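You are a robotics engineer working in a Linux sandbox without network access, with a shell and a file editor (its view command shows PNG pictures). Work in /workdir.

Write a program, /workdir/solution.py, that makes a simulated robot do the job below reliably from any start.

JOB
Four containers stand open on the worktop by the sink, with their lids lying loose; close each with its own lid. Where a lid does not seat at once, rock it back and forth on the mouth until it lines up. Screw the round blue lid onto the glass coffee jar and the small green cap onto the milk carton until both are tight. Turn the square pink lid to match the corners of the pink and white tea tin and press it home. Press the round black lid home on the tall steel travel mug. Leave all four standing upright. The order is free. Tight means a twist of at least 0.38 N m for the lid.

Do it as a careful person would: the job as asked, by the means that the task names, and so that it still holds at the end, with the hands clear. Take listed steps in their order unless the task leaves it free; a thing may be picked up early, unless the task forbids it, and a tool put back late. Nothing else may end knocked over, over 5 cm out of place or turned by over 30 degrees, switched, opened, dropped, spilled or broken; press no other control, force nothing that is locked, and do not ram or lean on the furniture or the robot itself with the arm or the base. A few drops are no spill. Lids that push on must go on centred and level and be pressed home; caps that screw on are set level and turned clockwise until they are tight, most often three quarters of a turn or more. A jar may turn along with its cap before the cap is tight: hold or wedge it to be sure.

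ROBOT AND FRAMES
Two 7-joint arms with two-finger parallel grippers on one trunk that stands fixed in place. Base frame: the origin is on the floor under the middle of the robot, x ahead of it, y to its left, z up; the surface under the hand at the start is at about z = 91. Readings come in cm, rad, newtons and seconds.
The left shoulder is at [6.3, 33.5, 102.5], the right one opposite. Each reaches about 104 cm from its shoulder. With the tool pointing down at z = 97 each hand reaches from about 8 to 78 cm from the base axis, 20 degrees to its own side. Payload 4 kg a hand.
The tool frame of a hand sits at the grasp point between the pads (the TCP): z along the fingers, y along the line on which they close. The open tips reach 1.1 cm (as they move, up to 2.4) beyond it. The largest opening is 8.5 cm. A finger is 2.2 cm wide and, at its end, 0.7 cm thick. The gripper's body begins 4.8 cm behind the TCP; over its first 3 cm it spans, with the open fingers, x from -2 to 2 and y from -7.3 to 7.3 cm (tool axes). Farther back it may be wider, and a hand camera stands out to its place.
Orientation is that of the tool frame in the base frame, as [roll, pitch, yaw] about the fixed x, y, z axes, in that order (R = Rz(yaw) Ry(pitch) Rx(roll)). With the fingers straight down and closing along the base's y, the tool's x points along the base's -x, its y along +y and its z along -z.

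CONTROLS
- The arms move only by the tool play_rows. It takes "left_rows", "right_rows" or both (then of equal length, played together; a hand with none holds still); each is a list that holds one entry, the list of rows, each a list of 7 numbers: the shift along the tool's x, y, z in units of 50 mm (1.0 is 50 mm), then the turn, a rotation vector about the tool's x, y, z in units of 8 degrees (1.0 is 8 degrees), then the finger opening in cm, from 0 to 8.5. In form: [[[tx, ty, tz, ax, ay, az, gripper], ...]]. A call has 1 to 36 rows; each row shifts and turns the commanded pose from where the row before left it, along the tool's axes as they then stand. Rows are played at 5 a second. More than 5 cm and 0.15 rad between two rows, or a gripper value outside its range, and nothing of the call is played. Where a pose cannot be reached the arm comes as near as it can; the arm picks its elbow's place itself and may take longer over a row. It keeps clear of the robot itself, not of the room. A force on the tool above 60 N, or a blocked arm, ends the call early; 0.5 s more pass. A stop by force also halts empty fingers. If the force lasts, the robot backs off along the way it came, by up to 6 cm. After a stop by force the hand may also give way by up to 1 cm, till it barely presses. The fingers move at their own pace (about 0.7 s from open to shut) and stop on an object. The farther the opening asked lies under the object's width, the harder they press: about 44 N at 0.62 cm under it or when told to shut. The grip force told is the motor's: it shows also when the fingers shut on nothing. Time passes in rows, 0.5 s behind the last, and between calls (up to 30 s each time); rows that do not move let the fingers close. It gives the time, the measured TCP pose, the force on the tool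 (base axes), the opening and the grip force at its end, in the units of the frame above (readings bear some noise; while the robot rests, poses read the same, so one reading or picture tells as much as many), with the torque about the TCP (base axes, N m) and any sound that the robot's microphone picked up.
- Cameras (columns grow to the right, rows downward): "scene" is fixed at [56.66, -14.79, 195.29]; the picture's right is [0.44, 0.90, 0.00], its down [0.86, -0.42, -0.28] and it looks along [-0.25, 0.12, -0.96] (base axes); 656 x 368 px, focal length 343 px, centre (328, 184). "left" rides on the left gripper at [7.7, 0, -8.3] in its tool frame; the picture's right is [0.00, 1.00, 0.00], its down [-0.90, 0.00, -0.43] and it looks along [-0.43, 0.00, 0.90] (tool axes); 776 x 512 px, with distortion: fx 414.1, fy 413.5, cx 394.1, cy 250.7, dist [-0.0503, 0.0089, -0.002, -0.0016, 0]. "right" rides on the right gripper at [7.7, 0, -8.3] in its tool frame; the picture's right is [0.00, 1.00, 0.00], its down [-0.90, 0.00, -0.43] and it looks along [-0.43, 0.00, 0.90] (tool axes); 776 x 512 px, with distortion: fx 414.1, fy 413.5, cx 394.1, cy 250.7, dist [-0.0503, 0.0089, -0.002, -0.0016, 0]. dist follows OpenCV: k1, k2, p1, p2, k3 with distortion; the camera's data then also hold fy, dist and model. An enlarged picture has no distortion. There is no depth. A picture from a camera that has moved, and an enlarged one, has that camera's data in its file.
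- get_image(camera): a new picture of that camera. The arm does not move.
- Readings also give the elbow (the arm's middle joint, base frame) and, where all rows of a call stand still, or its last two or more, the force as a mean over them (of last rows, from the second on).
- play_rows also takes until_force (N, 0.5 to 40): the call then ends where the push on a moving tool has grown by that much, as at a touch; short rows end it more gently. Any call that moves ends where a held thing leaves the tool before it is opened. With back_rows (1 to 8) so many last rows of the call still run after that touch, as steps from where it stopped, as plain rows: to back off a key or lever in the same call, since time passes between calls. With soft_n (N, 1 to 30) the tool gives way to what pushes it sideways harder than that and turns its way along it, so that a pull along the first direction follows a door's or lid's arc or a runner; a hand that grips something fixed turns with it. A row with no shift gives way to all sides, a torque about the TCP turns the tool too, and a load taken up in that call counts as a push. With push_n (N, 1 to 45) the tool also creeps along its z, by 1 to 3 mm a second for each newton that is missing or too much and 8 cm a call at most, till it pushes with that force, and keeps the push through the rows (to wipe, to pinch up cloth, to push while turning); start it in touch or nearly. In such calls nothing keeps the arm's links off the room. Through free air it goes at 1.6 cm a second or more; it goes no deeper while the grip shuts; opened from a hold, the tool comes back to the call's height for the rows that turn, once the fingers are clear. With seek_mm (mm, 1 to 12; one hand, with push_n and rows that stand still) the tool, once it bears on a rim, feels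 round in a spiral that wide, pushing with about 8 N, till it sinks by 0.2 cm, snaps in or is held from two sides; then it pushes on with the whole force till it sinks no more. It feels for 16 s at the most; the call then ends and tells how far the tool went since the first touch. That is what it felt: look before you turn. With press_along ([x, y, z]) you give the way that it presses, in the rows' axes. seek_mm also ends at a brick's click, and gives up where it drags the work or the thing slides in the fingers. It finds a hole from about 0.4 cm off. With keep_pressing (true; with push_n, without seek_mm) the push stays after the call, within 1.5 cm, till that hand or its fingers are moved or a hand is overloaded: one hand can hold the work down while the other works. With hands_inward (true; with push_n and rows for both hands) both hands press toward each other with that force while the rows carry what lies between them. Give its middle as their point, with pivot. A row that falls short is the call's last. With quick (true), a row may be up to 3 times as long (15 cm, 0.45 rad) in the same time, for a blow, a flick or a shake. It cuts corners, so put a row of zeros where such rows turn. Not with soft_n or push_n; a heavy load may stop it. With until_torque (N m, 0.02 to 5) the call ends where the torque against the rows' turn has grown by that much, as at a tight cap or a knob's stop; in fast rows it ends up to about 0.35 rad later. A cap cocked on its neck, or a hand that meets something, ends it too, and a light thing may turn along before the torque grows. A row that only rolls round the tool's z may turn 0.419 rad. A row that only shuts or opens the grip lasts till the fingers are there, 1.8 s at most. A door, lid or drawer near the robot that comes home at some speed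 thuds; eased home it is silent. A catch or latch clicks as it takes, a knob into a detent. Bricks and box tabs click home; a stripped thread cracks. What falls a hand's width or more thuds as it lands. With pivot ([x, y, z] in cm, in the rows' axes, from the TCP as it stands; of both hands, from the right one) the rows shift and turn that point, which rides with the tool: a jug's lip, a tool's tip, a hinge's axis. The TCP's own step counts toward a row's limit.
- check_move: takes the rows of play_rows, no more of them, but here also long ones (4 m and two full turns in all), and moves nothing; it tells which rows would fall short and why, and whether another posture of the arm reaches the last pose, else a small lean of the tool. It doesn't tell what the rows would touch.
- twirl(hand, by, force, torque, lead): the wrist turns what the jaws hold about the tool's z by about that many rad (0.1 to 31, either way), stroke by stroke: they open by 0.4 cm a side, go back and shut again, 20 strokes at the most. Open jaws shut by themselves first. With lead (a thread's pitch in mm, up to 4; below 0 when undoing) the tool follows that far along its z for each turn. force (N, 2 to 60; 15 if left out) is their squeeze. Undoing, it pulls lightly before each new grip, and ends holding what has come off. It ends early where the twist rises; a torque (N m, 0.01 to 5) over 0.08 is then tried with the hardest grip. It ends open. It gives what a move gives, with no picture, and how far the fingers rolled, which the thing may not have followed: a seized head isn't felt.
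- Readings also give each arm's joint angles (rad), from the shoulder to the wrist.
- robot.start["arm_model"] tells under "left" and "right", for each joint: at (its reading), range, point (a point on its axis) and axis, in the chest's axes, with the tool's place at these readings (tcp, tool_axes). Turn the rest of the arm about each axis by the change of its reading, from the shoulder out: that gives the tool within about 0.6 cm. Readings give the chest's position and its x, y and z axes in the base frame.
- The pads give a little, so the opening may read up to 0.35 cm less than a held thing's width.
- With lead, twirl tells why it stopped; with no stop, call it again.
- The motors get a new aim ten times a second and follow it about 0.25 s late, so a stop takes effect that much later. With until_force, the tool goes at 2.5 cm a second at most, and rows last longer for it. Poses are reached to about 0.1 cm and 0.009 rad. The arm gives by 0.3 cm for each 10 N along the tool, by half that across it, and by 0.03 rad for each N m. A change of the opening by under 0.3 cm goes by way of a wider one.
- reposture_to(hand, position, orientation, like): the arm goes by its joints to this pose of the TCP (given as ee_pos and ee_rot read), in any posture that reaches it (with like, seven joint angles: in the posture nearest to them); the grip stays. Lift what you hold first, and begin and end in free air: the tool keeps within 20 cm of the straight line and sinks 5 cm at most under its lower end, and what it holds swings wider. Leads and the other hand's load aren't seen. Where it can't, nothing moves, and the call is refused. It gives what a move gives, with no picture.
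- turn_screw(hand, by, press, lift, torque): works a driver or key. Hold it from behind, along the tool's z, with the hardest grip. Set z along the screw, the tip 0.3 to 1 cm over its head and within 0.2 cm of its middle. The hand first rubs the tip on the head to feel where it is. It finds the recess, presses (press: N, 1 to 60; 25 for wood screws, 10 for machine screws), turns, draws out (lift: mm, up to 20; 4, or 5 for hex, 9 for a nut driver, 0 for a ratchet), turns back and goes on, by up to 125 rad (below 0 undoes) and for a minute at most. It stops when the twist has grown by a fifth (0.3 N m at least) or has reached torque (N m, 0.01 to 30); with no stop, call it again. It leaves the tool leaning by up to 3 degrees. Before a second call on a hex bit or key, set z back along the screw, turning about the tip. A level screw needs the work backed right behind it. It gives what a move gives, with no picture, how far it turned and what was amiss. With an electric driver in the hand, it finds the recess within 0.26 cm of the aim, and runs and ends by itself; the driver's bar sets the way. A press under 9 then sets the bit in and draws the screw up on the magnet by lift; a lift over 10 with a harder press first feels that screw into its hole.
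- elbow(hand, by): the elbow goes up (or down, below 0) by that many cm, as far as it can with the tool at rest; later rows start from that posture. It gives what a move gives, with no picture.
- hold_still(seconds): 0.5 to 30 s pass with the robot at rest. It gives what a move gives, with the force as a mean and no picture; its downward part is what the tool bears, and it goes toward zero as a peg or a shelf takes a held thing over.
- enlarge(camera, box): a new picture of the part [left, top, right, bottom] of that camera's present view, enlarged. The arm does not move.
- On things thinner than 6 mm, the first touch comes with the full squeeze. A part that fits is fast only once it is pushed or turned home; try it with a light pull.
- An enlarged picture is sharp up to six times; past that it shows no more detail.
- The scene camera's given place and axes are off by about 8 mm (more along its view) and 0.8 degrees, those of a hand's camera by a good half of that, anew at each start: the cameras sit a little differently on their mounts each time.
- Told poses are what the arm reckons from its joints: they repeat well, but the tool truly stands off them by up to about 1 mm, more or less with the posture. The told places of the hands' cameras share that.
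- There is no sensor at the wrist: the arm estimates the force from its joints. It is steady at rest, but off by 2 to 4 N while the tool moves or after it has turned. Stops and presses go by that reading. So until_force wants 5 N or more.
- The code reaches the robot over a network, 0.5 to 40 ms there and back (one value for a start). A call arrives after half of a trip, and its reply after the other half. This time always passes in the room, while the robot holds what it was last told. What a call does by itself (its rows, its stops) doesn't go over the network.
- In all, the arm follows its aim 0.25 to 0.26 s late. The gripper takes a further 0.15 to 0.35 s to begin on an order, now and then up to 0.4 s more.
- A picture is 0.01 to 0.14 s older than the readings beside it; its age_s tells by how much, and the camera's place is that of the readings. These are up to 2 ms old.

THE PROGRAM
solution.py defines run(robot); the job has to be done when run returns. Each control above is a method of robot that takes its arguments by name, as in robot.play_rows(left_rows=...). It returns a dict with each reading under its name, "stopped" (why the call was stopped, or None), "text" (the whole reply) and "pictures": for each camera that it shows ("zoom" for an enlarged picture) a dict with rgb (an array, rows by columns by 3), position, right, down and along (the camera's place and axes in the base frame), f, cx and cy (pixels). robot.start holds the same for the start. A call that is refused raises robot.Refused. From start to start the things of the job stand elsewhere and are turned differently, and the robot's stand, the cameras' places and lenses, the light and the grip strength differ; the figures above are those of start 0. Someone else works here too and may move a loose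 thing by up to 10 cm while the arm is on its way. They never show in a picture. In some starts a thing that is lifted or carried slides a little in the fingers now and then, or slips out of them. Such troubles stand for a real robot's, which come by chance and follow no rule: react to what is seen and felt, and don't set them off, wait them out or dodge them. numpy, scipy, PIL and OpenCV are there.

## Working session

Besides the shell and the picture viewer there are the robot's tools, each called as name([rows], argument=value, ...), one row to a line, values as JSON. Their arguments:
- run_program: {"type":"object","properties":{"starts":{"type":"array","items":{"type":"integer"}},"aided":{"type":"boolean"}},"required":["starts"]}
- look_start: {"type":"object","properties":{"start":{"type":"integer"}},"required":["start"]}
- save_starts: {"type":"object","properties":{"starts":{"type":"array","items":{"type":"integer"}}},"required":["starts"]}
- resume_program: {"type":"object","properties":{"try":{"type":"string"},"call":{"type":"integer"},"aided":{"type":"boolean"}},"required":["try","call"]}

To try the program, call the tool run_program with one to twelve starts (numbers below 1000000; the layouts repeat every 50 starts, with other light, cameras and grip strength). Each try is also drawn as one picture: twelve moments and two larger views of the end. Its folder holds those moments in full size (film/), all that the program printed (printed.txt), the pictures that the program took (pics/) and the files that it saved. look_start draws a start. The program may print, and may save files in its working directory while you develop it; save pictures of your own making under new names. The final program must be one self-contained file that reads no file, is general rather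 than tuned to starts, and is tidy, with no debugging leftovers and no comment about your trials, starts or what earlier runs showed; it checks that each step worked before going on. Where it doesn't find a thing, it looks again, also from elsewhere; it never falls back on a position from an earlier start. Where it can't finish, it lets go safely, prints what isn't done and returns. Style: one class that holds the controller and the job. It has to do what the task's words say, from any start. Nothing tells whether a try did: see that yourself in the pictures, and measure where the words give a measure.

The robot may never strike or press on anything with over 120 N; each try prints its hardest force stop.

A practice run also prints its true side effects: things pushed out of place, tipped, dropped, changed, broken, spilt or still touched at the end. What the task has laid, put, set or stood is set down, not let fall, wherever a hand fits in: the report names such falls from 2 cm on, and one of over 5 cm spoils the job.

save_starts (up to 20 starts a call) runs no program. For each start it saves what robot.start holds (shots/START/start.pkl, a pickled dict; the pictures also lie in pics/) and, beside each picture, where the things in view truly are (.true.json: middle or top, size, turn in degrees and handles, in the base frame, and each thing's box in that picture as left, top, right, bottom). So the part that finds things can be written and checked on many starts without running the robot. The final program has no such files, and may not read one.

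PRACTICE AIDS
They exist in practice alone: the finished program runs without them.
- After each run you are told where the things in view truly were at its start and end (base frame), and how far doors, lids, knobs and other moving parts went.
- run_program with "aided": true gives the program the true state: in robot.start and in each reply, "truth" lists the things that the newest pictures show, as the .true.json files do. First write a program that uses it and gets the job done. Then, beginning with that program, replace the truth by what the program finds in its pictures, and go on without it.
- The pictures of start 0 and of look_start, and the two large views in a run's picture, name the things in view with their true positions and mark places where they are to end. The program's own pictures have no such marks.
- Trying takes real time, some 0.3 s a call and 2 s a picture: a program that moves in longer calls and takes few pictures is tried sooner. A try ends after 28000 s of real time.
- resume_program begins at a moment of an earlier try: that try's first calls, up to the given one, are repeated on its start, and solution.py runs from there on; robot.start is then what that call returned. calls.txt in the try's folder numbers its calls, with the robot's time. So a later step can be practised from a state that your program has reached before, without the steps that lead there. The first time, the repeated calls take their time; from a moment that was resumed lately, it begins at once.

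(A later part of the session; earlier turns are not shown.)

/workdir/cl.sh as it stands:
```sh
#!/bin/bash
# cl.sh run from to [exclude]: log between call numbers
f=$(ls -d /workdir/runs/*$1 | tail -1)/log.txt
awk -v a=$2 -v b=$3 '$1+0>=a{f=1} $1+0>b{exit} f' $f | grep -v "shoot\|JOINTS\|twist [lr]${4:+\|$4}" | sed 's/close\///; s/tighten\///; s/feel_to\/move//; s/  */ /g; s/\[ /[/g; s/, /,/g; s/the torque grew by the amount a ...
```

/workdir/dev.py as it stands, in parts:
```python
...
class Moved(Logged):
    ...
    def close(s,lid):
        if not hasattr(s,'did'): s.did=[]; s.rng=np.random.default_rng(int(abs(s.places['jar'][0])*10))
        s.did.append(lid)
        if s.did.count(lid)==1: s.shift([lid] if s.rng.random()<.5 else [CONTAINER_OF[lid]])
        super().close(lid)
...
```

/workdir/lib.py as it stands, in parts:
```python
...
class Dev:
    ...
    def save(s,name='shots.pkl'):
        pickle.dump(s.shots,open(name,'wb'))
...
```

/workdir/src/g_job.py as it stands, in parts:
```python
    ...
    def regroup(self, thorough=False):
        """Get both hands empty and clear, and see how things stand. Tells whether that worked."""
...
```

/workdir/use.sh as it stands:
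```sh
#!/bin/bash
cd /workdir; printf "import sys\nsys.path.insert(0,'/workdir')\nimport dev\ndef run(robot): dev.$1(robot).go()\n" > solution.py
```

run_program(starts=[20,21,22,23,24,25,26,27])

```text
start 20: the program ran to its end; ended at 770 s after 432 calls; force stops 0; side effects: none; picture: runs/029_start20/film.png
truly, at the start (base frame, cm): coffee jar middle [69.4, -1.5, 99.1], turned -14.0 degrees; tea tin middle [52.7, -25.9, 96.6], turned 12.0 degrees; long life milk carton middle [73.0, 12.1, 101.1], turned -172.0 degrees; travel mug middle [54.1, 4.8, 98.6], turned -82.0 degrees; lid middle [38.0, -9.0, 92.3], turned 90.0 degrees; lid middle [38.0, 21.0, 92.5], turned 90.0 degrees; lid middle [40.0, -23.0, 91.9], turned 90.0 degrees; lid middle [38.0, 5.0, 91.5], turned 90.0 degrees
truly, at the end (base frame, cm): coffee jar middle [69.4, -1.4, 99.1], turned -18.0 degrees; tea tin middle [52.5, -25.8, 96.6], turned 12.0 degrees; long life milk carton middle [72.7, 11.8, 101.1], turned -173.0 degrees; travel mug middle [54.1, 4.8, 98.6], turned -82.0 degrees; lid middle [52.5, -25.8, 101.7], turned -78.0 degrees
truly, parts that move: tap spout turns from 0 (shut) to 60 (open) degrees: 0 at the start, 0 to 0 on the way, 0 at the end; washing-up liquid pump slides from 0 (shut) to 13 (open) mm: -0 at the start, -0 to -0 on the way, -0 at the end
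The pink lid is pressed home, with a snap.
The black lid is pressed home, with a snap.
The blue lid is tight: it bore 0.99 N m after strokes of 279 degrees.
The green cap is tight: it bore 0.76 N m after strokes of 345 degrees.

start 21: the program ran to its end; ended at 870 s after 499 calls; force stops 0; side effects: none; picture: runs/029_start21/film.png
truly, at the start (base frame, cm): coffee jar middle [45.1, 10.2, 99.1], turned -149.0 degrees; tea tin middle [55.6, -21.8, 96.6], turned 2.0 degrees; long life milk carton middle [57.4, -7.7, 101.1], turned 117.0 degrees; travel mug middle [64.2, 16.0, 98.6], turned 178.0 degrees; lid middle [35.0, -18.0, 91.9], turned 90.0 degrees; lid middle [33.0, 10.0, 91.5], turned 90.0 degrees; lid middle [33.0, -4.0, 92.3], turned 90.0 degrees; lid middle [33.0, 26.0, 92.5], turned 90.0 degrees; washing-up liquid pump middle [71.7, -21.1, 109.4], slid to -0.0 (shut 0.0, open 1.3); lid middle [77.0, -1.1, 112.0], turned 90.0 degrees
truly, at the end (base frame, cm): coffee jar middle [44.9, 10.2, 99.1], turned -157.0 degrees; tea tin middle [55.7, -21.8, 96.6], turned 1.0 degrees; long life milk carton middle [57.0, -8.2, 101.1], turned 115.0 degrees; travel mug middle [64.2, 16.0, 98.6], turned 178.0 degrees; tap spout middle [70.0, -56.1, 118.2], turned to 0.0 degrees (shut 0.0, open 60.0)
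truly, parts that move: washing-up liquid pump slides from 0 (shut) to 13 (open) mm: -0 at the start, -0 to -0 on the way, -0 at the end; tap spout turns from 0 (shut) to 60 (open) degrees: 0 at the start, 0 to 0 on the way, 0 at the end; top left service counter drawer slides from 0 (shut) to 475 (open) mm: 0 at the start, 0 to 0 on the way, 0 at the end; second left service counter drawer slides from 0 (shut) to 475 (open) mm: 0 at the start, 0 to 0 on the way, 0 at the end
The pink lid is pressed home, with a snap.
The black lid is pressed home, with a snap.
The blue lid is tight: it bore 0.92 N m after strokes of 284 degrees.
The green cap is tight: it bore 0.85 N m after strokes of 255 degrees.

start 22: the program ran to its end; ended at 664 s after 372 calls; force stops 0; side effects: none; picture: runs/029_start22/film.png
truly, at the start (base frame, cm): coffee jar middle [50.5, -2.4, 99.1], turned 102.0 degrees; tea tin middle [50.7, -26.6, 96.6], turned -68.0 degrees; long life milk carton middle [43.3, 25.7, 101.1], turned -62.0 degrees; travel mug middle [62.9, 18.3, 98.6], turned -37.0 degrees; lid middle [28.0, -9.0, 92.3], turned 90.0 degrees; lid middle [30.0, -23.0, 91.9], turned 90.0 degrees; lid middle [28.0, 21.0, 92.5], turned 90.0 degrees; washing-up liquid pump middle [66.7, -24.7, 109.4], slid to -0.0 (shut 0.0, open 1.3); lid middle [28.0, 5.0, 91.5], turned 90.0 degrees; lid middle [72.0, -4.7, 112.0], turned 90.0 degrees; washing-up liquid middle [67.8, -24.7, 98.6], turned 90.0 degrees
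truly, at the end (base frame, cm): coffee jar middle [50.4, -2.3, 99.1], turned 100.0 degrees; tea tin middle [50.8, -26.6, 96.6], turned -68.0 degrees; long life milk carton middle [43.3, 25.8, 101.1], turned -64.0 degrees; travel mug middle [62.9, 18.3, 98.6], turned -37.0 degrees; lid middle [43.3, 25.8, 111.1], turned -153.0 degrees; tap spout middle [65.0, -61.0, 118.2], turned to 0.0 degrees (shut 0.0, open 60.0); lid middle [50.8, -26.6, 101.7], turned 22.0 degrees
truly, parts that move: washing-up liquid pump slides from 0 (shut) to 13 (open) mm: -0 at the start, -0 to -0 on the way, -0 at the end; tap spout turns from 0 (shut) to 60 (open) degrees: 0 at the start, 0 to 0 on the way, 0 at the end; top left service counter drawer slides from 0 (shut) to 475 (open) mm: 0 at the start, 0 to 0 on the way, 0 at the end; second left service counter drawer slides from 0 (shut) to 475 (open) mm: 0 at the start, 0 to 0 on the way, 0 at the end
The pink lid is pressed home, with a snap.
The black lid is pressed home, with a snap.
The blue lid is tight: it bore 0.90 N m after strokes of 273 degrees.
The green cap is tight: it bore 0.88 N m after strokes of 292 degrees.

start 23: the program ran to its end; ended at 894 s after 510 calls; force stops 0; side effects: none; picture: runs/029_start23/film.png
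truly, at the start (base frame, cm): coffee jar middle [50.7, 11.4, 99.1], turned -60.0 degrees; tea tin middle [53.0, -17.2, 96.6], turned 172.0 degrees; long life milk carton middle [62.9, 16.9, 101.1], turned -140.0 degrees; travel mug middle [43.6, 24.3, 98.6], turned -17.0 degrees; lid middle [33.0, -9.0, 92.3], turned 90.0 degrees; lid middle [33.0, 21.0, 92.5], turned 90.0 degrees; lid middle [35.0, -23.0, 91.9], turned 90.0 degrees; lid middle [33.0, 5.0, 91.5], turned 90.0 degrees; washing-up liquid pump middle [69.0, -20.0, 109.4], slid to -0.0 (shut 0.0, open 1.3); lid middle [74.3, 0.0, 112.0], turned 90.0 degrees; washing-up liquid middle [70.1, -20.0, 98.6], turned 90.0 degrees
truly, at the end (base frame, cm): coffee jar middle [50.8, 11.2, 99.1], turned -66.0 degrees; tea tin middle [53.1, -17.2, 96.6], turned 172.0 degrees; long life milk carton middle [62.5, 16.7, 101.1], turned -140.0 degrees; travel mug middle [43.6, 24.3, 98.6], turned -17.0 degrees; lid middle [43.6, 24.3, 107.0], turned 91.0 degrees; tap spout middle [70.0, -61.0, 118.2], turned to 0.0 degrees (shut 0.0, open 60.0)
truly, parts that move: washing-up liquid pump slides from 0 (shut) to 13 (open) mm: -0 at the start, -0 to -0 on the way, -0 at the end; tap spout turns from 0 (shut) to 60 (open) degrees: 0 at the start, 0 to 0 on the way, 0 at the end; top left service counter drawer slides from 0 (shut) to 475 (open) mm: 0 at the start, 0 to 0 on the way, 0 at the end; second left service counter drawer slides from 0 (shut) to 475 (open) mm: 0 at the start, 0 to 0 on the way, 0 at the end
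Trouble with the pink lid: it slipped out of the fingers.
The pink lid is pressed home, with a snap.
The black lid is pressed home, with a snap.
The blue lid is tight: it bore 0.96 N m after strokes of 282 degrees.
The green cap is tight: it bore 0.84 N m after strokes of 251 degrees.

start 24: the program ran to its end; ended at 1191 s after 727 calls; force stops 0; side effects: none; picture: runs/029_start24/film.png
truly, at the start (base frame, cm): coffee jar middle [66.0, 5.7, 99.1], turned -5.0 degrees; tea tin middle [53.9, -22.2, 96.6], turned -87.0 degrees; long life milk carton middle [49.0, -8.4, 101.1], turned -20.0 degrees; travel mug middle [78.5, 17.6, 98.6], turned -63.0 degrees; lid middle [38.0, 21.0, 92.5], turned 90.0 degrees; lid middle [40.0, -23.0, 91.9], turned 90.0 degrees; lid middle [38.0, -9.0, 92.3], turned 90.0 degrees; lid middle [38.0, 5.0, 91.5], turned 90.0 degrees
truly, at the end (base frame, cm): coffee jar middle [65.9, 5.7, 99.1], turned -19.0 degrees; tea tin middle [54.1, -22.2, 96.6], turned -87.0 degrees; long life milk carton middle [49.0, -8.4, 101.1], turned -20.0 degrees; travel mug middle [78.5, 17.6, 98.6], turned -63.0 degrees; lid middle [54.1, -22.2, 101.7], turned 3.0 degrees
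truly, parts that move: washing-up liquid pump slides from 0 (shut) to 13 (open) mm: -0 at the start, -0 to -0 on the way, -0 at the end; top left service counter drawer slides from 0 (shut) to 475 (open) mm: 0 at the start, 0 to 0 on the way, 0 at the end; second left service counter drawer slides from 0 (shut) to 475 (open) mm: 0 at the start, 0 to 0 on the way, 0 at the end; tap spout turns from 0 (shut) to 60 (open) degrees: 0 at the start, 0 to 0 on the way, 0 at the end
The pink lid is pressed home, with a snap.
Trouble with the black lid: stopped in row 10 (left hand): the arm was blocked (hand on something outside); the commanded pose is now the measured one.
The blue lid is tight: it bore 1.76 N m after strokes of 290 degrees.
The green cap is tight: it bore 1.05 N m after strokes of 250 degrees.
Not done: the travel mug is not closed with the black lid.

start 25: the program ran to its end; ended at 823 s after 470 calls; force stops 0; side effects: none; picture: runs/029_start25/film.png
truly, at the start (base frame, cm): coffee jar middle [57.2, -17.0, 99.1], turned 168.0 degrees; tea tin middle [59.4, -1.7, 96.6], turned -43.0 degrees; long life milk carton middle [34.8, 11.7, 101.1], turned -169.0 degrees; travel mug middle [67.4, 16.1, 98.6], turned 142.0 degrees; lid middle [38.0, -9.0, 92.3], turned 90.0 degrees; lid middle [40.0, -23.0, 91.9], turned 90.0 degrees; lid middle [38.0, 21.0, 92.5], turned 90.0 degrees; lid middle [38.0, 5.0, 91.5], turned 90.0 degrees; washing-up liquid pump middle [72.1, -20.0, 109.4], slid to -0.0 (shut 0.0, open 1.3); lid middle [77.4, 0.0, 112.0], turned 90.0 degrees
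truly, at the end (base frame, cm): coffee jar middle [57.2, -16.9, 99.1], turned 161.0 degrees; tea tin middle [59.4, -1.6, 96.6], turned -45.0 degrees; long life milk carton middle [35.2, 11.8, 101.1], turned -169.0 degrees; travel mug middle [67.4, 16.1, 98.6], turned 142.0 degrees; lid middle [35.2, 11.8, 111.1], turned -179.0 degrees
truly, parts that move: washing-up liquid pump slides from 0 (shut) to 13 (open) mm: -0 at the start, -0 to -0 on the way, -0 at the end; tap spout turns from 0 (shut) to 60 (open) degrees: 0 at the start, 0 to 0 on the way, 0 at the end; top left service counter drawer slides from 0 (shut) to 475 (open) mm: 0 at the start, 0 to 0 on the way, 0 at the end; second left service counter drawer slides from 0 (shut) to 475 (open) mm: 0 at the start, 0 to 0 on the way, 0 at the end
The pink lid is pressed home, with a snap.
The black lid is pressed home, with a snap.
The blue lid is tight: it bore 1.14 N m after strokes of 283 degrees.
The green cap is tight: it bore 0.82 N m after strokes of 352 degrees.

start 26: the program ran to its end; ended at 927 s after 525 calls; force stops 0; side effects: none; picture: runs/029_start26/film.png
truly, at the start (base frame, cm): coffee jar middle [56.1, -6.7, 99.1], turned -124.0 degrees; tea tin middle [50.8, -18.7, 96.6], turned -91.0 degrees; long life milk carton middle [44.3, 7.4, 101.1], turned -163.0 degrees; travel mug middle [59.2, 18.0, 98.6], turned -163.0 degrees; lid middle [33.0, 26.0, 92.5], turned 90.0 degrees; lid middle [33.0, 10.0, 91.5], turned 90.0 degrees; lid middle [35.0, -18.0, 91.9], turned 90.0 degrees; lid middle [33.0, -4.0, 92.3], turned 90.0 degrees; washing-up liquid pump middle [71.7, -21.2, 109.4], slid to -0.0 (shut 0.0, open 1.3)
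truly, at the end (base frame, cm): coffee jar middle [56.1, -6.7, 99.1], turned -131.0 degrees; tea tin middle [50.8, -18.7, 96.6], turned -91.0 degrees; long life milk carton middle [43.8, 7.7, 101.1], turned -162.0 degrees; travel mug middle [59.2, 18.0, 98.6], turned -163.0 degrees; tap spout middle [70.0, -56.1, 118.2], turned to 0.0 degrees (shut 0.0, open 60.0); lid middle [50.8, -18.7, 101.7], turned 88.0 degrees
truly, parts that move: washing-up liquid pump slides from 0 (shut) to 13 (open) mm: -0 at the start, -0 to -0 on the way, -0 at the end; tap spout turns from 0 (shut) to 60 (open) degrees: 0 at the start, 0 to 0 on the way, 0 at the end; top left service counter drawer slides from 0 (shut) to 475 (open) mm: 0 at the start, 0 to 0 on the way, 0 at the end; second left service counter drawer slides from 0 (shut) to 475 (open) mm: 0 at the start, 0 to 0 on the way, 0 at the end
The pink lid is pressed home, with a snap.
The black lid is pressed home, with a snap.
The blue lid is tight: it bore 1.00 N m after strokes of 287 degrees.
The green cap is tight: it bore 0.63 N m after strokes of 355 degrees.

start 27: the program ran to its end; ended at 695 s after 379 calls; force stops 0; side effects: none; picture: runs/029_start27/film.png
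truly, at the start (base frame, cm): coffee jar middle [43.4, -17.6, 99.1], turned 45.0 degrees; tea tin middle [60.3, -19.8, 96.6], turned -56.0 degrees; long life milk carton middle [42.0, -4.9, 101.1], turned -175.0 degrees; travel mug middle [37.5, 15.1, 98.6], turned -94.0 degrees; lid middle [28.0, 16.0, 92.5], turned 90.0 degrees; lid middle [28.0, 0.0, 91.5], turned 90.0 degrees; lid middle [28.0, -14.0, 92.3], turned 90.0 degrees; lid middle [30.0, -28.0, 91.9], turned 90.0 degrees; washing-up liquid pump middle [66.7, -34.5, 109.4], slid to -0.0 (shut 0.0, open 1.3); lid middle [72.0, -14.5, 112.0], turned 90.0 degrees
truly, at the end (base frame, cm): coffee jar middle [43.4, -17.6, 99.1], turned 41.0 degrees; tea tin middle [60.4, -19.8, 96.6], turned -56.0 degrees; long life milk carton middle [42.1, -5.1, 101.1], turned -175.0 degrees; travel mug middle [37.5, 15.1, 98.6], turned -95.0 degrees; lid middle [43.4, -17.6, 106.3], turned 162.0 degrees; lid middle [37.5, 15.1, 107.0], turned 90.0 degrees; washing-up liquid pump middle [66.7, -34.5, 109.4], slid to -0.0 (shut 0.0, open 1.3)
truly, parts that move: washing-up liquid pump slides from 0 (shut) to 13 (open) mm: -0 at the start, -0 to -0 on the way, -0 at the end; tap spout turns from 0 (shut) to 60 (open) degrees: 0 at the start, 0 to 0 on the way, 0 at the end
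The pink lid is pressed home, with a snap.
The black lid is pressed home, with a snap.
The blue lid is tight: it bore 1.03 N m after strokes of 283 degrees.
The green cap is tight: it bore 0.36 N m after strokes of 360 degrees.
```

View /workdir/runs/029_start24/film.png

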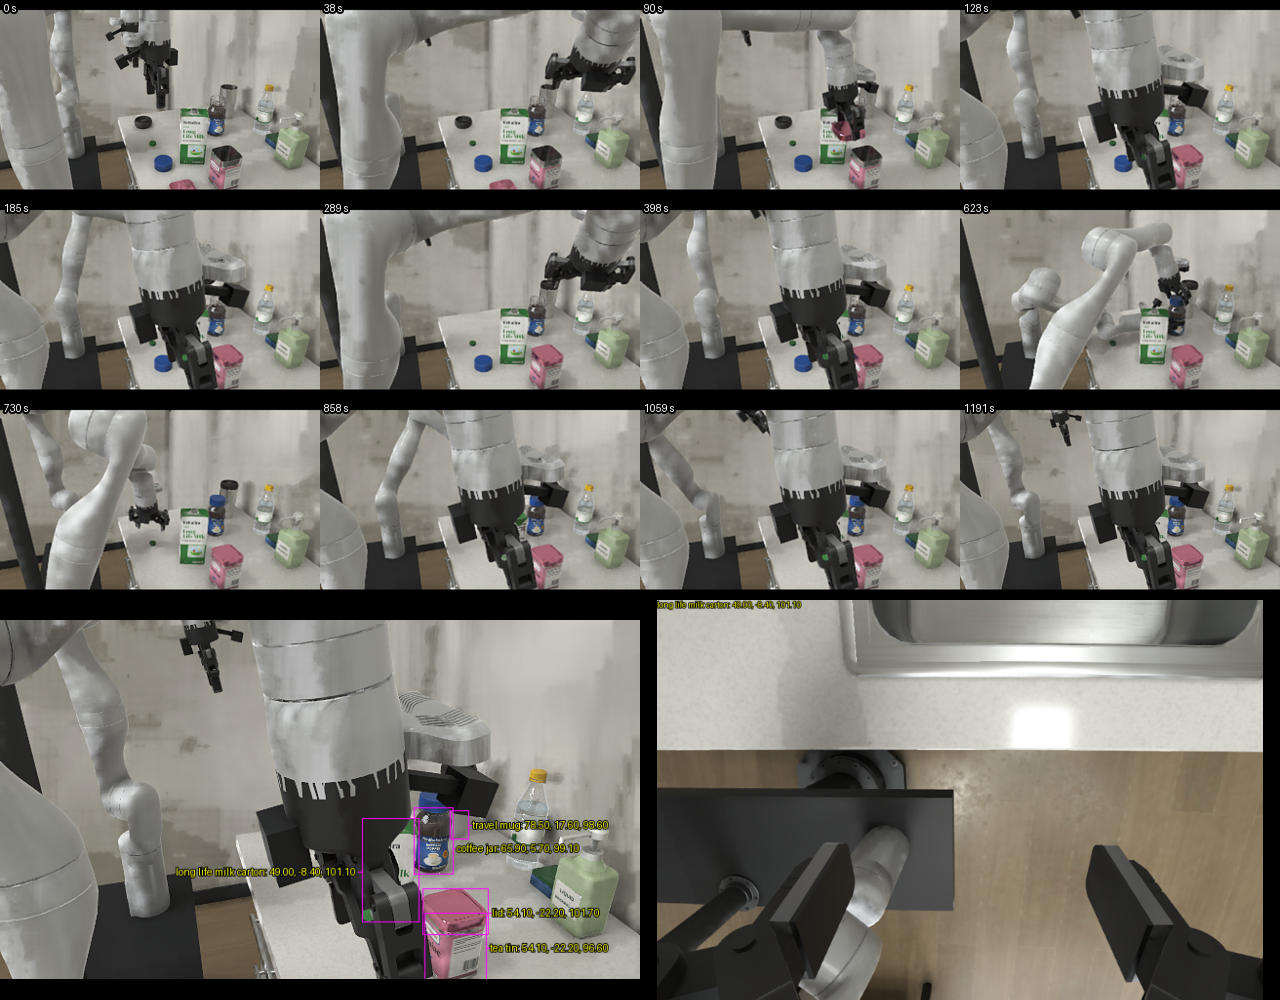

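```bash
cd /workdir && ls runs/029_start24 runs/029_start24/pics | head -80 | tr '\n' ' '; grep -n "blocked" runs/029_start24/calls.txt | cut -c1-200; sed -n 80,125p runs/029_start24/calls.txt | cut -c1-200
```

```text
runs/029_start24: calls.txt film film.png pics printed.txt solution.py  runs/029_start24/pics: 000_left.json 000_left.png 000_right.json 000_right.png 000_scene.json 000_scene.png 012_left.json 012_left.png 016_left.json 016_left.png 019_left.json 019_left.png 026_right.json 026_right.png 029_right.json 029_right.png 033_right.json 033_right.png 040_right.json 040_right.png 044_right.json 044_right.png 055_right.json 055_right.png 059_right.json 059_right.png 081_left.json 081_left.png 084_left.json 084_left.png 088_left.json 088_left.png 094_right.json 094_right.png 097_right.json 097_right.png 101_right.json 101_right.png 107_left.json 107_left.png 111_left.json 111_left.png 120_left.json 120_left.png 124_left.json 124_left.png 158_left.json 158_left.png 162_left.json 162_left.png 165_left.json 165_left.png 171_right.json 171_right.png 174_right.json 174_right.png 177_right.json 177_right.png 183_left.json 183_left.png 186_left.json 186_left.png 189_left.json 189_left.png 195_right.json 195_right.png 198_right.json 198_right.png 201_right.json 201_right.png 207_left.json 80 147.1 s play_rows
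81 149.7 s reposture_to
82 155.4 s play_rows
83 156.4 s hold_still
84 156.4 s get_image
85 165.6 s play_rows
86 166.6 s hold_still
87 166.7 s get_image
88 169.0 s play_rows
89 169.8 s play_rows
90 171.5 s play_rows
91 173.0 s play_rows
92 176.0 s play_rows
93 180.2 s play_rows
94 181.2 s hold_still
95 181.2 s get_image
96 185.5 s play_rows
97 186.5 s hold_still
98 186.6 s get_image
99 191.7 s play_rows
100 192.8 s play_rows
101 193.6 s play_rows
102 194.3 s play_rows
103 196.4 s play_rows
104 198.6 s play_rows
105 199.9 s play_rows
106 201.2 s play_rows
107 202.4 s play_rows
108 205.3 s play_rows
109 207.5 s play_rows
110 208.8 s play_rows
111 211.2 s play_rows
112 212.5 s play_rows
113 213.6 s play_rows
114 216.0 s play_rows
115 217.5 s play_rows
116 219.7 s play_rows
117 221.4 s play_rows
118 222.9 s play_rows
119 224.7 s play_rows
120 225.8 s play_rows
121 227.0 s play_rows
122 230.1 s play_rows
123 231.8 s play_rows
124 235.3 s play_rows
125 237.4 s reposture_to
```

```bash
cd /workdir && cat >> dev.py <<'E'

class Black(Logged):
    def job(s):
        s.regroup()
        try: s.close('black')
        except RuntimeError as e: print('Trouble',e); s.robot.get_image(camera='scene'); s.robot.get_image(camera='left')
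E
./use.sh Black
cd runs/029_start24; python - <<'E'
from PIL import Image
ims=[Image.open(f'pics/{n}.png') for n in ('120_left','124_left','158_left','162_left')]
W=Image.new('RGB',(776*2,512*2))
for i,m in enumerate(ims): W.paste(m,(776*(i%2),512*(i//2)))
W.save('/workdir/tmp/v.png')
E
```

```text
(no output)
```

run_program(starts=[24], aided=true)

```text
start 24: the program ran to its end; ended at 113 s after 60 calls; force stops 0; side effects: travel mug/cap is still touched; picture: runs/030_start24/film.png
truly, at the start (base frame, cm): coffee jar middle [66.0, 5.7, 99.1], turned -5.0 degrees; tea tin middle [53.9, -22.2, 96.6], turned -87.0 degrees; long life milk carton middle [49.0, -8.4, 101.1], turned -20.0 degrees; travel mug middle [78.5, 17.6, 98.6], turned -63.0 degrees; lid middle [38.0, 21.0, 92.5], turned 90.0 degrees; lid middle [40.0, -23.0, 91.9], turned 90.0 degrees; lid middle [38.0, -9.0, 92.3], turned 90.0 degrees; lid middle [38.0, 5.0, 91.5], turned 90.0 degrees
truly, at the end (base frame, cm): coffee jar middle [66.0, 5.7, 99.1], turned -5.0 degrees; tea tin middle [53.9, -22.2, 96.6], turned -87.0 degrees; long life milk carton middle [49.0, -8.4, 101.1], turned -20.0 degrees; travel mug middle [78.6, 17.6, 98.7], turned -63.0 degrees; lid middle [78.6, 17.6, 107.2], turned 166.0 degrees; lid middle [85.3, 0.0, 112.0], turned 90.0 degrees; water bottle middle [85.3, 0.0, 101.6], turned 90.0 degrees; sponge middle [85.3, -11.0, 92.6]; washing-up liquid pump middle [80.0, -20.0, 109.4], slid to -0.0 (shut 0.0, open 1.3); washing-up liquid middle [81.1, -20.0, 98.6], turned 90.0 degrees; lid middle [40.0, -23.0, 91.9], turned 90.0 degrees; top left service counter drawer middle [52.5, 3.4, 78.7], slid to 0.0 (shut 0.0, open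 47.5)
truly, parts that move: washing-up liquid pump slides from 0 (shut) to 13 (open) mm: -0 at the start, -0 to -0 on the way, -0 at the end; top left service counter drawer slides from 0 (shut) to 475 (open) mm: 0 at the start, 0 to 0 on the way, 0 at the end; second left service counter drawer slides from 0 (shut) to 475 (open) mm: 0 at the start, 0 to 0 on the way, 0 at the end
```

View /workdir/tmp/v.png

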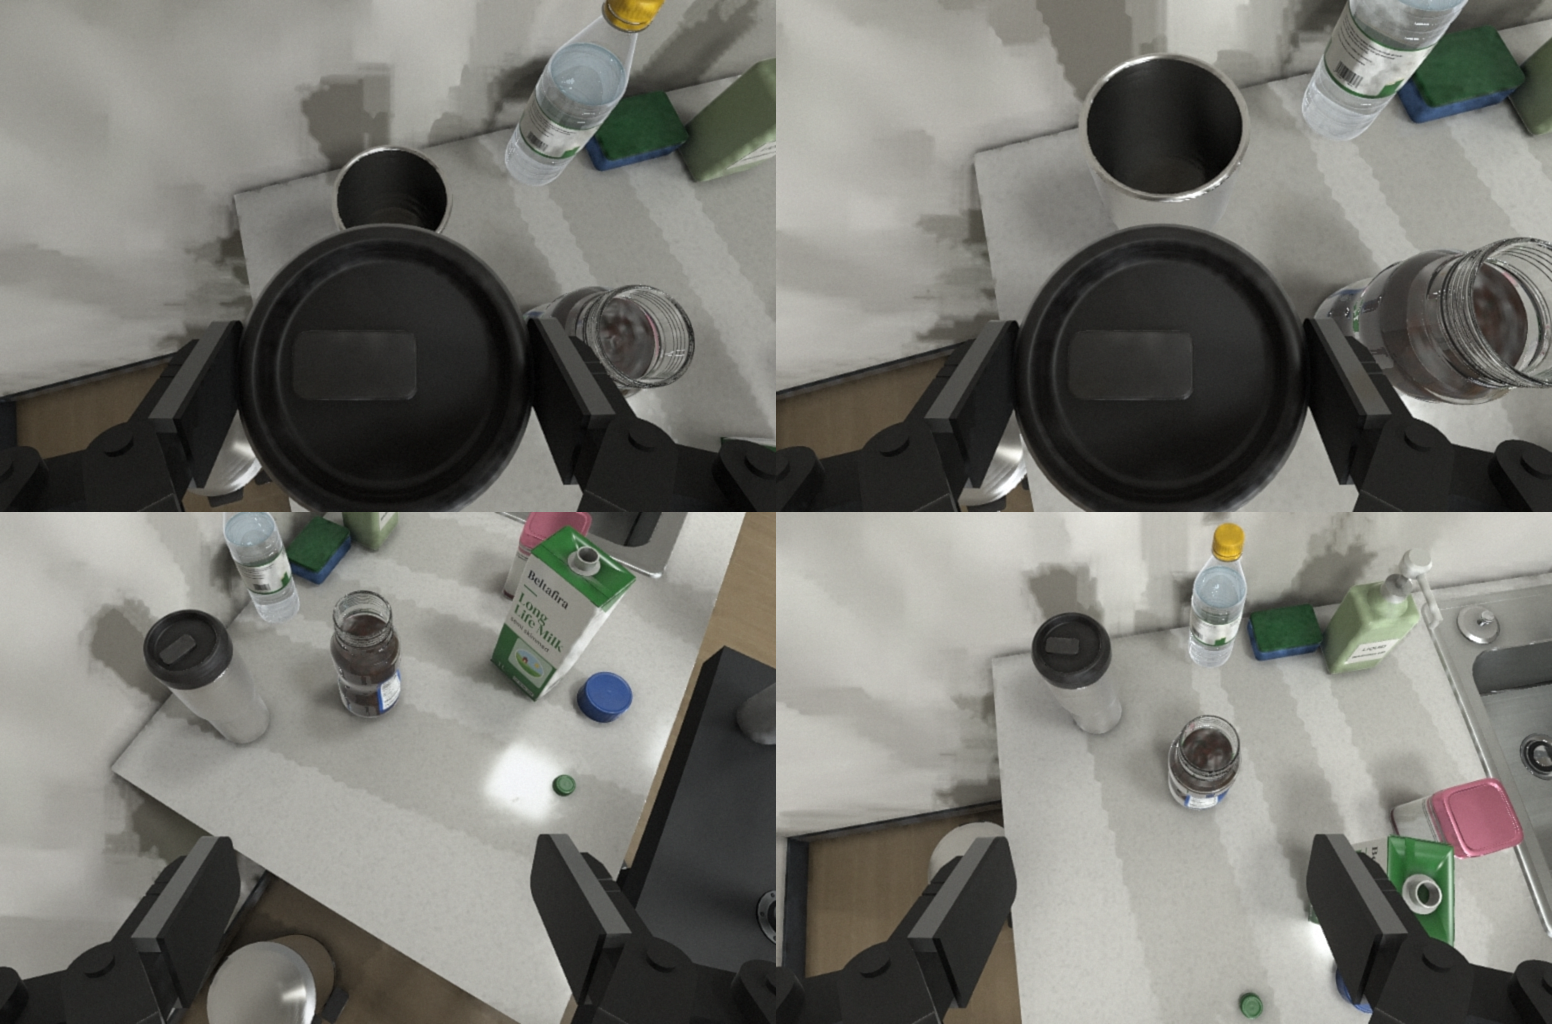

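```bash
cd /workdir && W=330 ./cl.sh 030_start24 38 70; grep -h "press" runs/028_start1{01,15,53}/log.txt | grep -v "move\|fingers" | cut -c1-230
```

```text
38 75.0 fetch/pick/take/settle l [38.02 21.14 96.55 -90.1 42.4 0.03] F [0.6,0.5,-0.4] T [-0.02,0.16,-0.07] w 8.5 
39 76.7 fetch/pick/take/settle/ l [38.05 21.19 93.49 -90. 41.83 -0.37] F [0.0,1.4,0.1] T [-0.13,-0.29,-0.09] w 8.5 
40 78.2 fetch/pick/take/grip/fingers l [38.04 21.2 93.53 -90. 41.83 -0.37] F [-0.4,1.7,0.7] T [-0.19,-0.29,0.01] w 8.19 
41 81.2 fetch/pick/move l [37.93 21.14 120.01 -90.07 41.83 -0.45] F [-0.8,-0.6,-0.6] T [0.16,-0.13,0.06] w 8.19 black[37.9,20.9,118.9]y90t0z117.4 
42 85.2 put/approach/move l [67.86 20.46 120.07 -15.07 41.88 0.07] F [-1.1,0.4,-2.3] T [-0.04,-0.46,-0.22] w 8.19 black[68.1,20.5,119.0]y165t0z117.4 bottle[85.3,0.0,101.6]y90t0z91.0 
HELD black 0.7 [-0.06 0.02 0. 0. ]
LOAD black [-1.5 0. 2.05] err [0.01 0.11 -0.06]
45 90.7 put/approach/ l [67.82 20.41 111.53 -15.07 41.88 0.07] F [-0.4,-0.5,0.1] T [0.03,0.03,0.24] w 8.19 black[68.1,20.4,110.5]y165t0z108.9 soap[81.1,-20.0,98.6]y90t0z91.0 
HELD black 0.68 [-0.04 0.01 -0. -0. ]
LOAD black [-1.51 -0. 2.04] err [-0. 0.05 -0.03]
FIT mug 0.85 [78.56 17.49 91. 0. ]
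NOTE locate mug [78.56 17.49 91. 0. ] err [0.06 -0.11 0. 0. ]
48 97.0 put/seat/ l [78.31 17.61 110.26 -15. 41.88 -0.37] F [-0.1,0.1,-0.6] T [-0.04,-0.05,-0.05] w 8.19 black[78.6,17.6,109.2]y165t0z107.7 
49 98.1 put/seat/settle/ l [78.32 17.63 109.31 -15.05 42. -0.37] F [-1.3,-0.3,-0.3] T [0.2,-0.04,0.08] w 8.19 black[78.6,17.6,108.3]y165t0z106.8 
50 98.9 put/seat/settle l [78.31 17.53 109.26 -15.05 42. -0.37] F [-1.0,-0.1,-0.6] T [0.07,-0.18,0.14] w 8.19 black[78.6,17.5,108.2]y165t0z106.7 
51 101.0 put/seat/sink/move l [78.37 17.54 108.23 -14.67 41.6 -0.45] F [1.1,0.4,-0.2] T [-0.1,0.29,-0.27] w 8.19 mug[78.6,17.6,98.7]y-63t0z91.0 black[78.6,17.6,107.2]y165t0z105.7 
52 103.1 put/seat/sink l [78.33 17.55 108.19 -14.65 42. -0.37] F [-0.3,0.4,5.6] T [-0.07,0.25,-0.16] w 8.19 mug[78.5,17.6,98.7]y-63t0z91.0 black[78.6,17.6,107.1]y165t0z105.6 
DEPTH black 0.64
53 104.7 put/fingers l [78.32 17.56 108.19 -14.65 42. -0.37] F [0.6,0.4,-0.8] T [-0.12,0.13,-0.14] w 8.5 mug[78.5,17.6,98.6]y-63t0z91.0 black[78.6,17.6,107.2]y165t0z105.7 ['heard: snap']
54 106.2 press/move l [78.37 17.56 112.48 -14.65 41.48 -0.37] F [0.9,-0.3,-2.0] T [-0.05,-0.02,-0.12] w 8.5 
55 108.0 press/fingers l [78.38 17.56 112.44 -14.59 41.43 -0.37] F [1.2,-0.5,-2.4] T [0.0,-0.02,-0.08] w 0.51 
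56 109.1 press/move l [77.6 17.78 113.02 -14.64 42.11 0.15] F [1.7,0.5,-0.8] T [-0.21,0.13,-0.22] w 0.51 
57 110.3 press/move l [77.52 17.72 111.81 -14.66 42. 0.07] F [-1.6,0.9,0.4] T [0.12,-0.02,0.11] w 0.51 
58 113.3 press l [77.62 17.7 111.17 -14.56 45.32 -0.06] F [-0.9,0.1,3.0] T [0.18,0.2,0.01] w 0.51 mug[78.6,17.6,98.7]y-63t0z91.0 black[78.7,17.5,107.2]y166t0z105.6 ['stops so far: 1','stopped in row 10 (left hand): the arm was blocked (hand on something outside); ']
Trouble stopped in row 10 (left hand): the arm was blocked (hand on something outside); the commanded pose is now the measured one
59 get_image 
60 get_image mug[78.5,17.6,98.7]y-63t0z91.0 black[78.6,17.6,107.2]y166t0z105.7
END closed set() real 196 robot 113.3 {'pink': 91.0,'black': 105.7,'blue': 91.0,'green': 91.0}
58 114.5 job/close/press r [ 66.38 -30.43 105.16  67.73  32.78  -1.33] F [-6.1, -4.7, 34.8] T [0.13, 0.37, 0.12] w 0.43  pink[66.6, -29.8, 101.7]y68t0z100.8 ['heard: snap']
The pink lid is pressed home, with a snap.
112 211.2 job/close/press l [ 74.5   22.93 111.1  -14.95  34.21   0.27] F [-6.9, 0.3, 34.1] T [-0.14, 0.02, 0.08] w 0.55  mug[75.1, 22.8, 98.7]y-33t0z91.0 black[75.2, 22.8, 107.0]y153t0z105.5 ['heard: snap']
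The black lid is pressed home, with a snap.
62 118.2 job/close/press r [ 58.35 -24.14 105.13  -5.1   34.09  -0.17] F [-6.0, -1.8, 34.5] T [-0.32, -0.01, 0.02] w 0.0  tin[58.9, -24.4, 96.6]y85t0z91.0 pink[59.0, -24.4, 101.7]y-5t0z100.8 ['heard: snap']
The pink lid is pressed home, with a snap.
116 207.7 job/close/press l [ 53.61  12.86 111.12 -60.03  12.72   0.82] F [-3.3, 2.3, 35.4] T [0.23, 0.53, 0.11] w 0.52  black[53.8, 12.8, 107.0]y90t0z105.5 ['heard: snap']
The black lid is pressed home, with a snap.
80 155.4 job/close/press r [ 65.77 -24.55 105.17 -24.38  23.78   0.71] F [-6.5, -2.8, 34.2] T [-0.08, 0.42, 0.27] w 0.52  tin[66.3, -24.7, 96.6]y-25t0z91.0 pink[66.3, -24.7, 101.7]y-25t0z100.8 ['heard: snap']
The pink lid is pressed home, with a snap.
160 290.2 job/close/press l [ 51.08  23.41 111.12 -30.23  22.92   0.45] F [-6.1, 1.1, 34.8] T [-0.21, 0.35, 0.01] w 0.44  mug[51.6, 23.3, 98.7]y39t0z91.0 black[51.6, 23.3, 107.0]y120t0z105.5 ['heard: snap']
The black lid is pressed home, with a snap.
```

```bash
cd /workdir; grep -h "heard: snap" runs/0{16,17,18,19,2}*/log.txt | awk '{print $3}' | sed 's/job\///; s/close\///' | sort | uniq -c; echo; grep -h "press [lr] " runs/0{16,17,18,19,2}*/log.txt | sed 's/\[ */[/g; s/  */ /g' | awk '{print $9, $5,$6,$7, $12,$13,$14, $NF}' | sort -n | awk 'NR%4==0 || $1>34' 
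```

```text
     66 press
      3 put/fingers

12.32 [51.28 23.28 111.15 [-5.7, 4.5, 34.9] snap']
12.49 [55.05 -23.71 105.17 [-7.6, -2.2, 35.4] snap']
12.89 [51.2 23.3 111.14 [-5.6, 4.6, 34.6] snap']
13.01 [52.05 7.48 111.08 [-3.7, 4.4, 35.0] snap']
13.18 [46.23 5.19 111.1 [-2.3, 2.5, 34.3] snap']
13.69 [59.78 24.65 111.29 [-2.7, 0.0, 35.5] snap']
22.41 [60.75 -20.85 106.02 [-3.1, -2.0, 35.5] 102.4]y-45t12z100.6
22.69 [57.47 -13.55 105.18 [-4.7, -1.5, 33.8] snap']
22.92 [60.65 -20.9 105.16 [-4.4, -3.9, 33.8] snap']
23.32 [53.44 1.15 111.16 [-4.4, 3.8, 34.9] snap']
23.43 [53.65 -25.76 105.12 [-3.2, -2.4, 34.3] snap']
23.73 [61.05 8.84 111.19 [-4.0, 3.1, 34.2] snap']
23.89 [64.06 25.8 111.16 [-4.0, 1.0, 34.8] snap']
24.24 [66.58 20.37 111.12 [-3.6, 2.5, 35.3] snap']
32.78 [66.38 -30.43 105.16 [-6.1, -4.7, 34.8] snap']
33.58 [60.55 -20.55 105.17 [-5.6, -1.7, 34.2] snap']
34.09 [58.35 -24.14 105.13 [-6.0, -1.8, 34.5] snap']
34.09 [61.67 -34.37 105.16 F [-10.6, 1.3, snap']
34.21 [74.5 22.93 111.1 [-6.9, 0.3, 34.1] snap']
34.26 [50.25 26.44 111.15 [-5.2, 4.4, 35.2] snap']
35.12 [74.42 22.75 111.32 [-6.9, 2.5, 34.2] 107.2]y151t0z105.6
35.18 [74.48 22.82 111.2 [-4.4, 1.7, 32.9] snap']
43.2 [57.76 -26.11 105.06 [-10.6, -1.4, 36.3] snap']
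```

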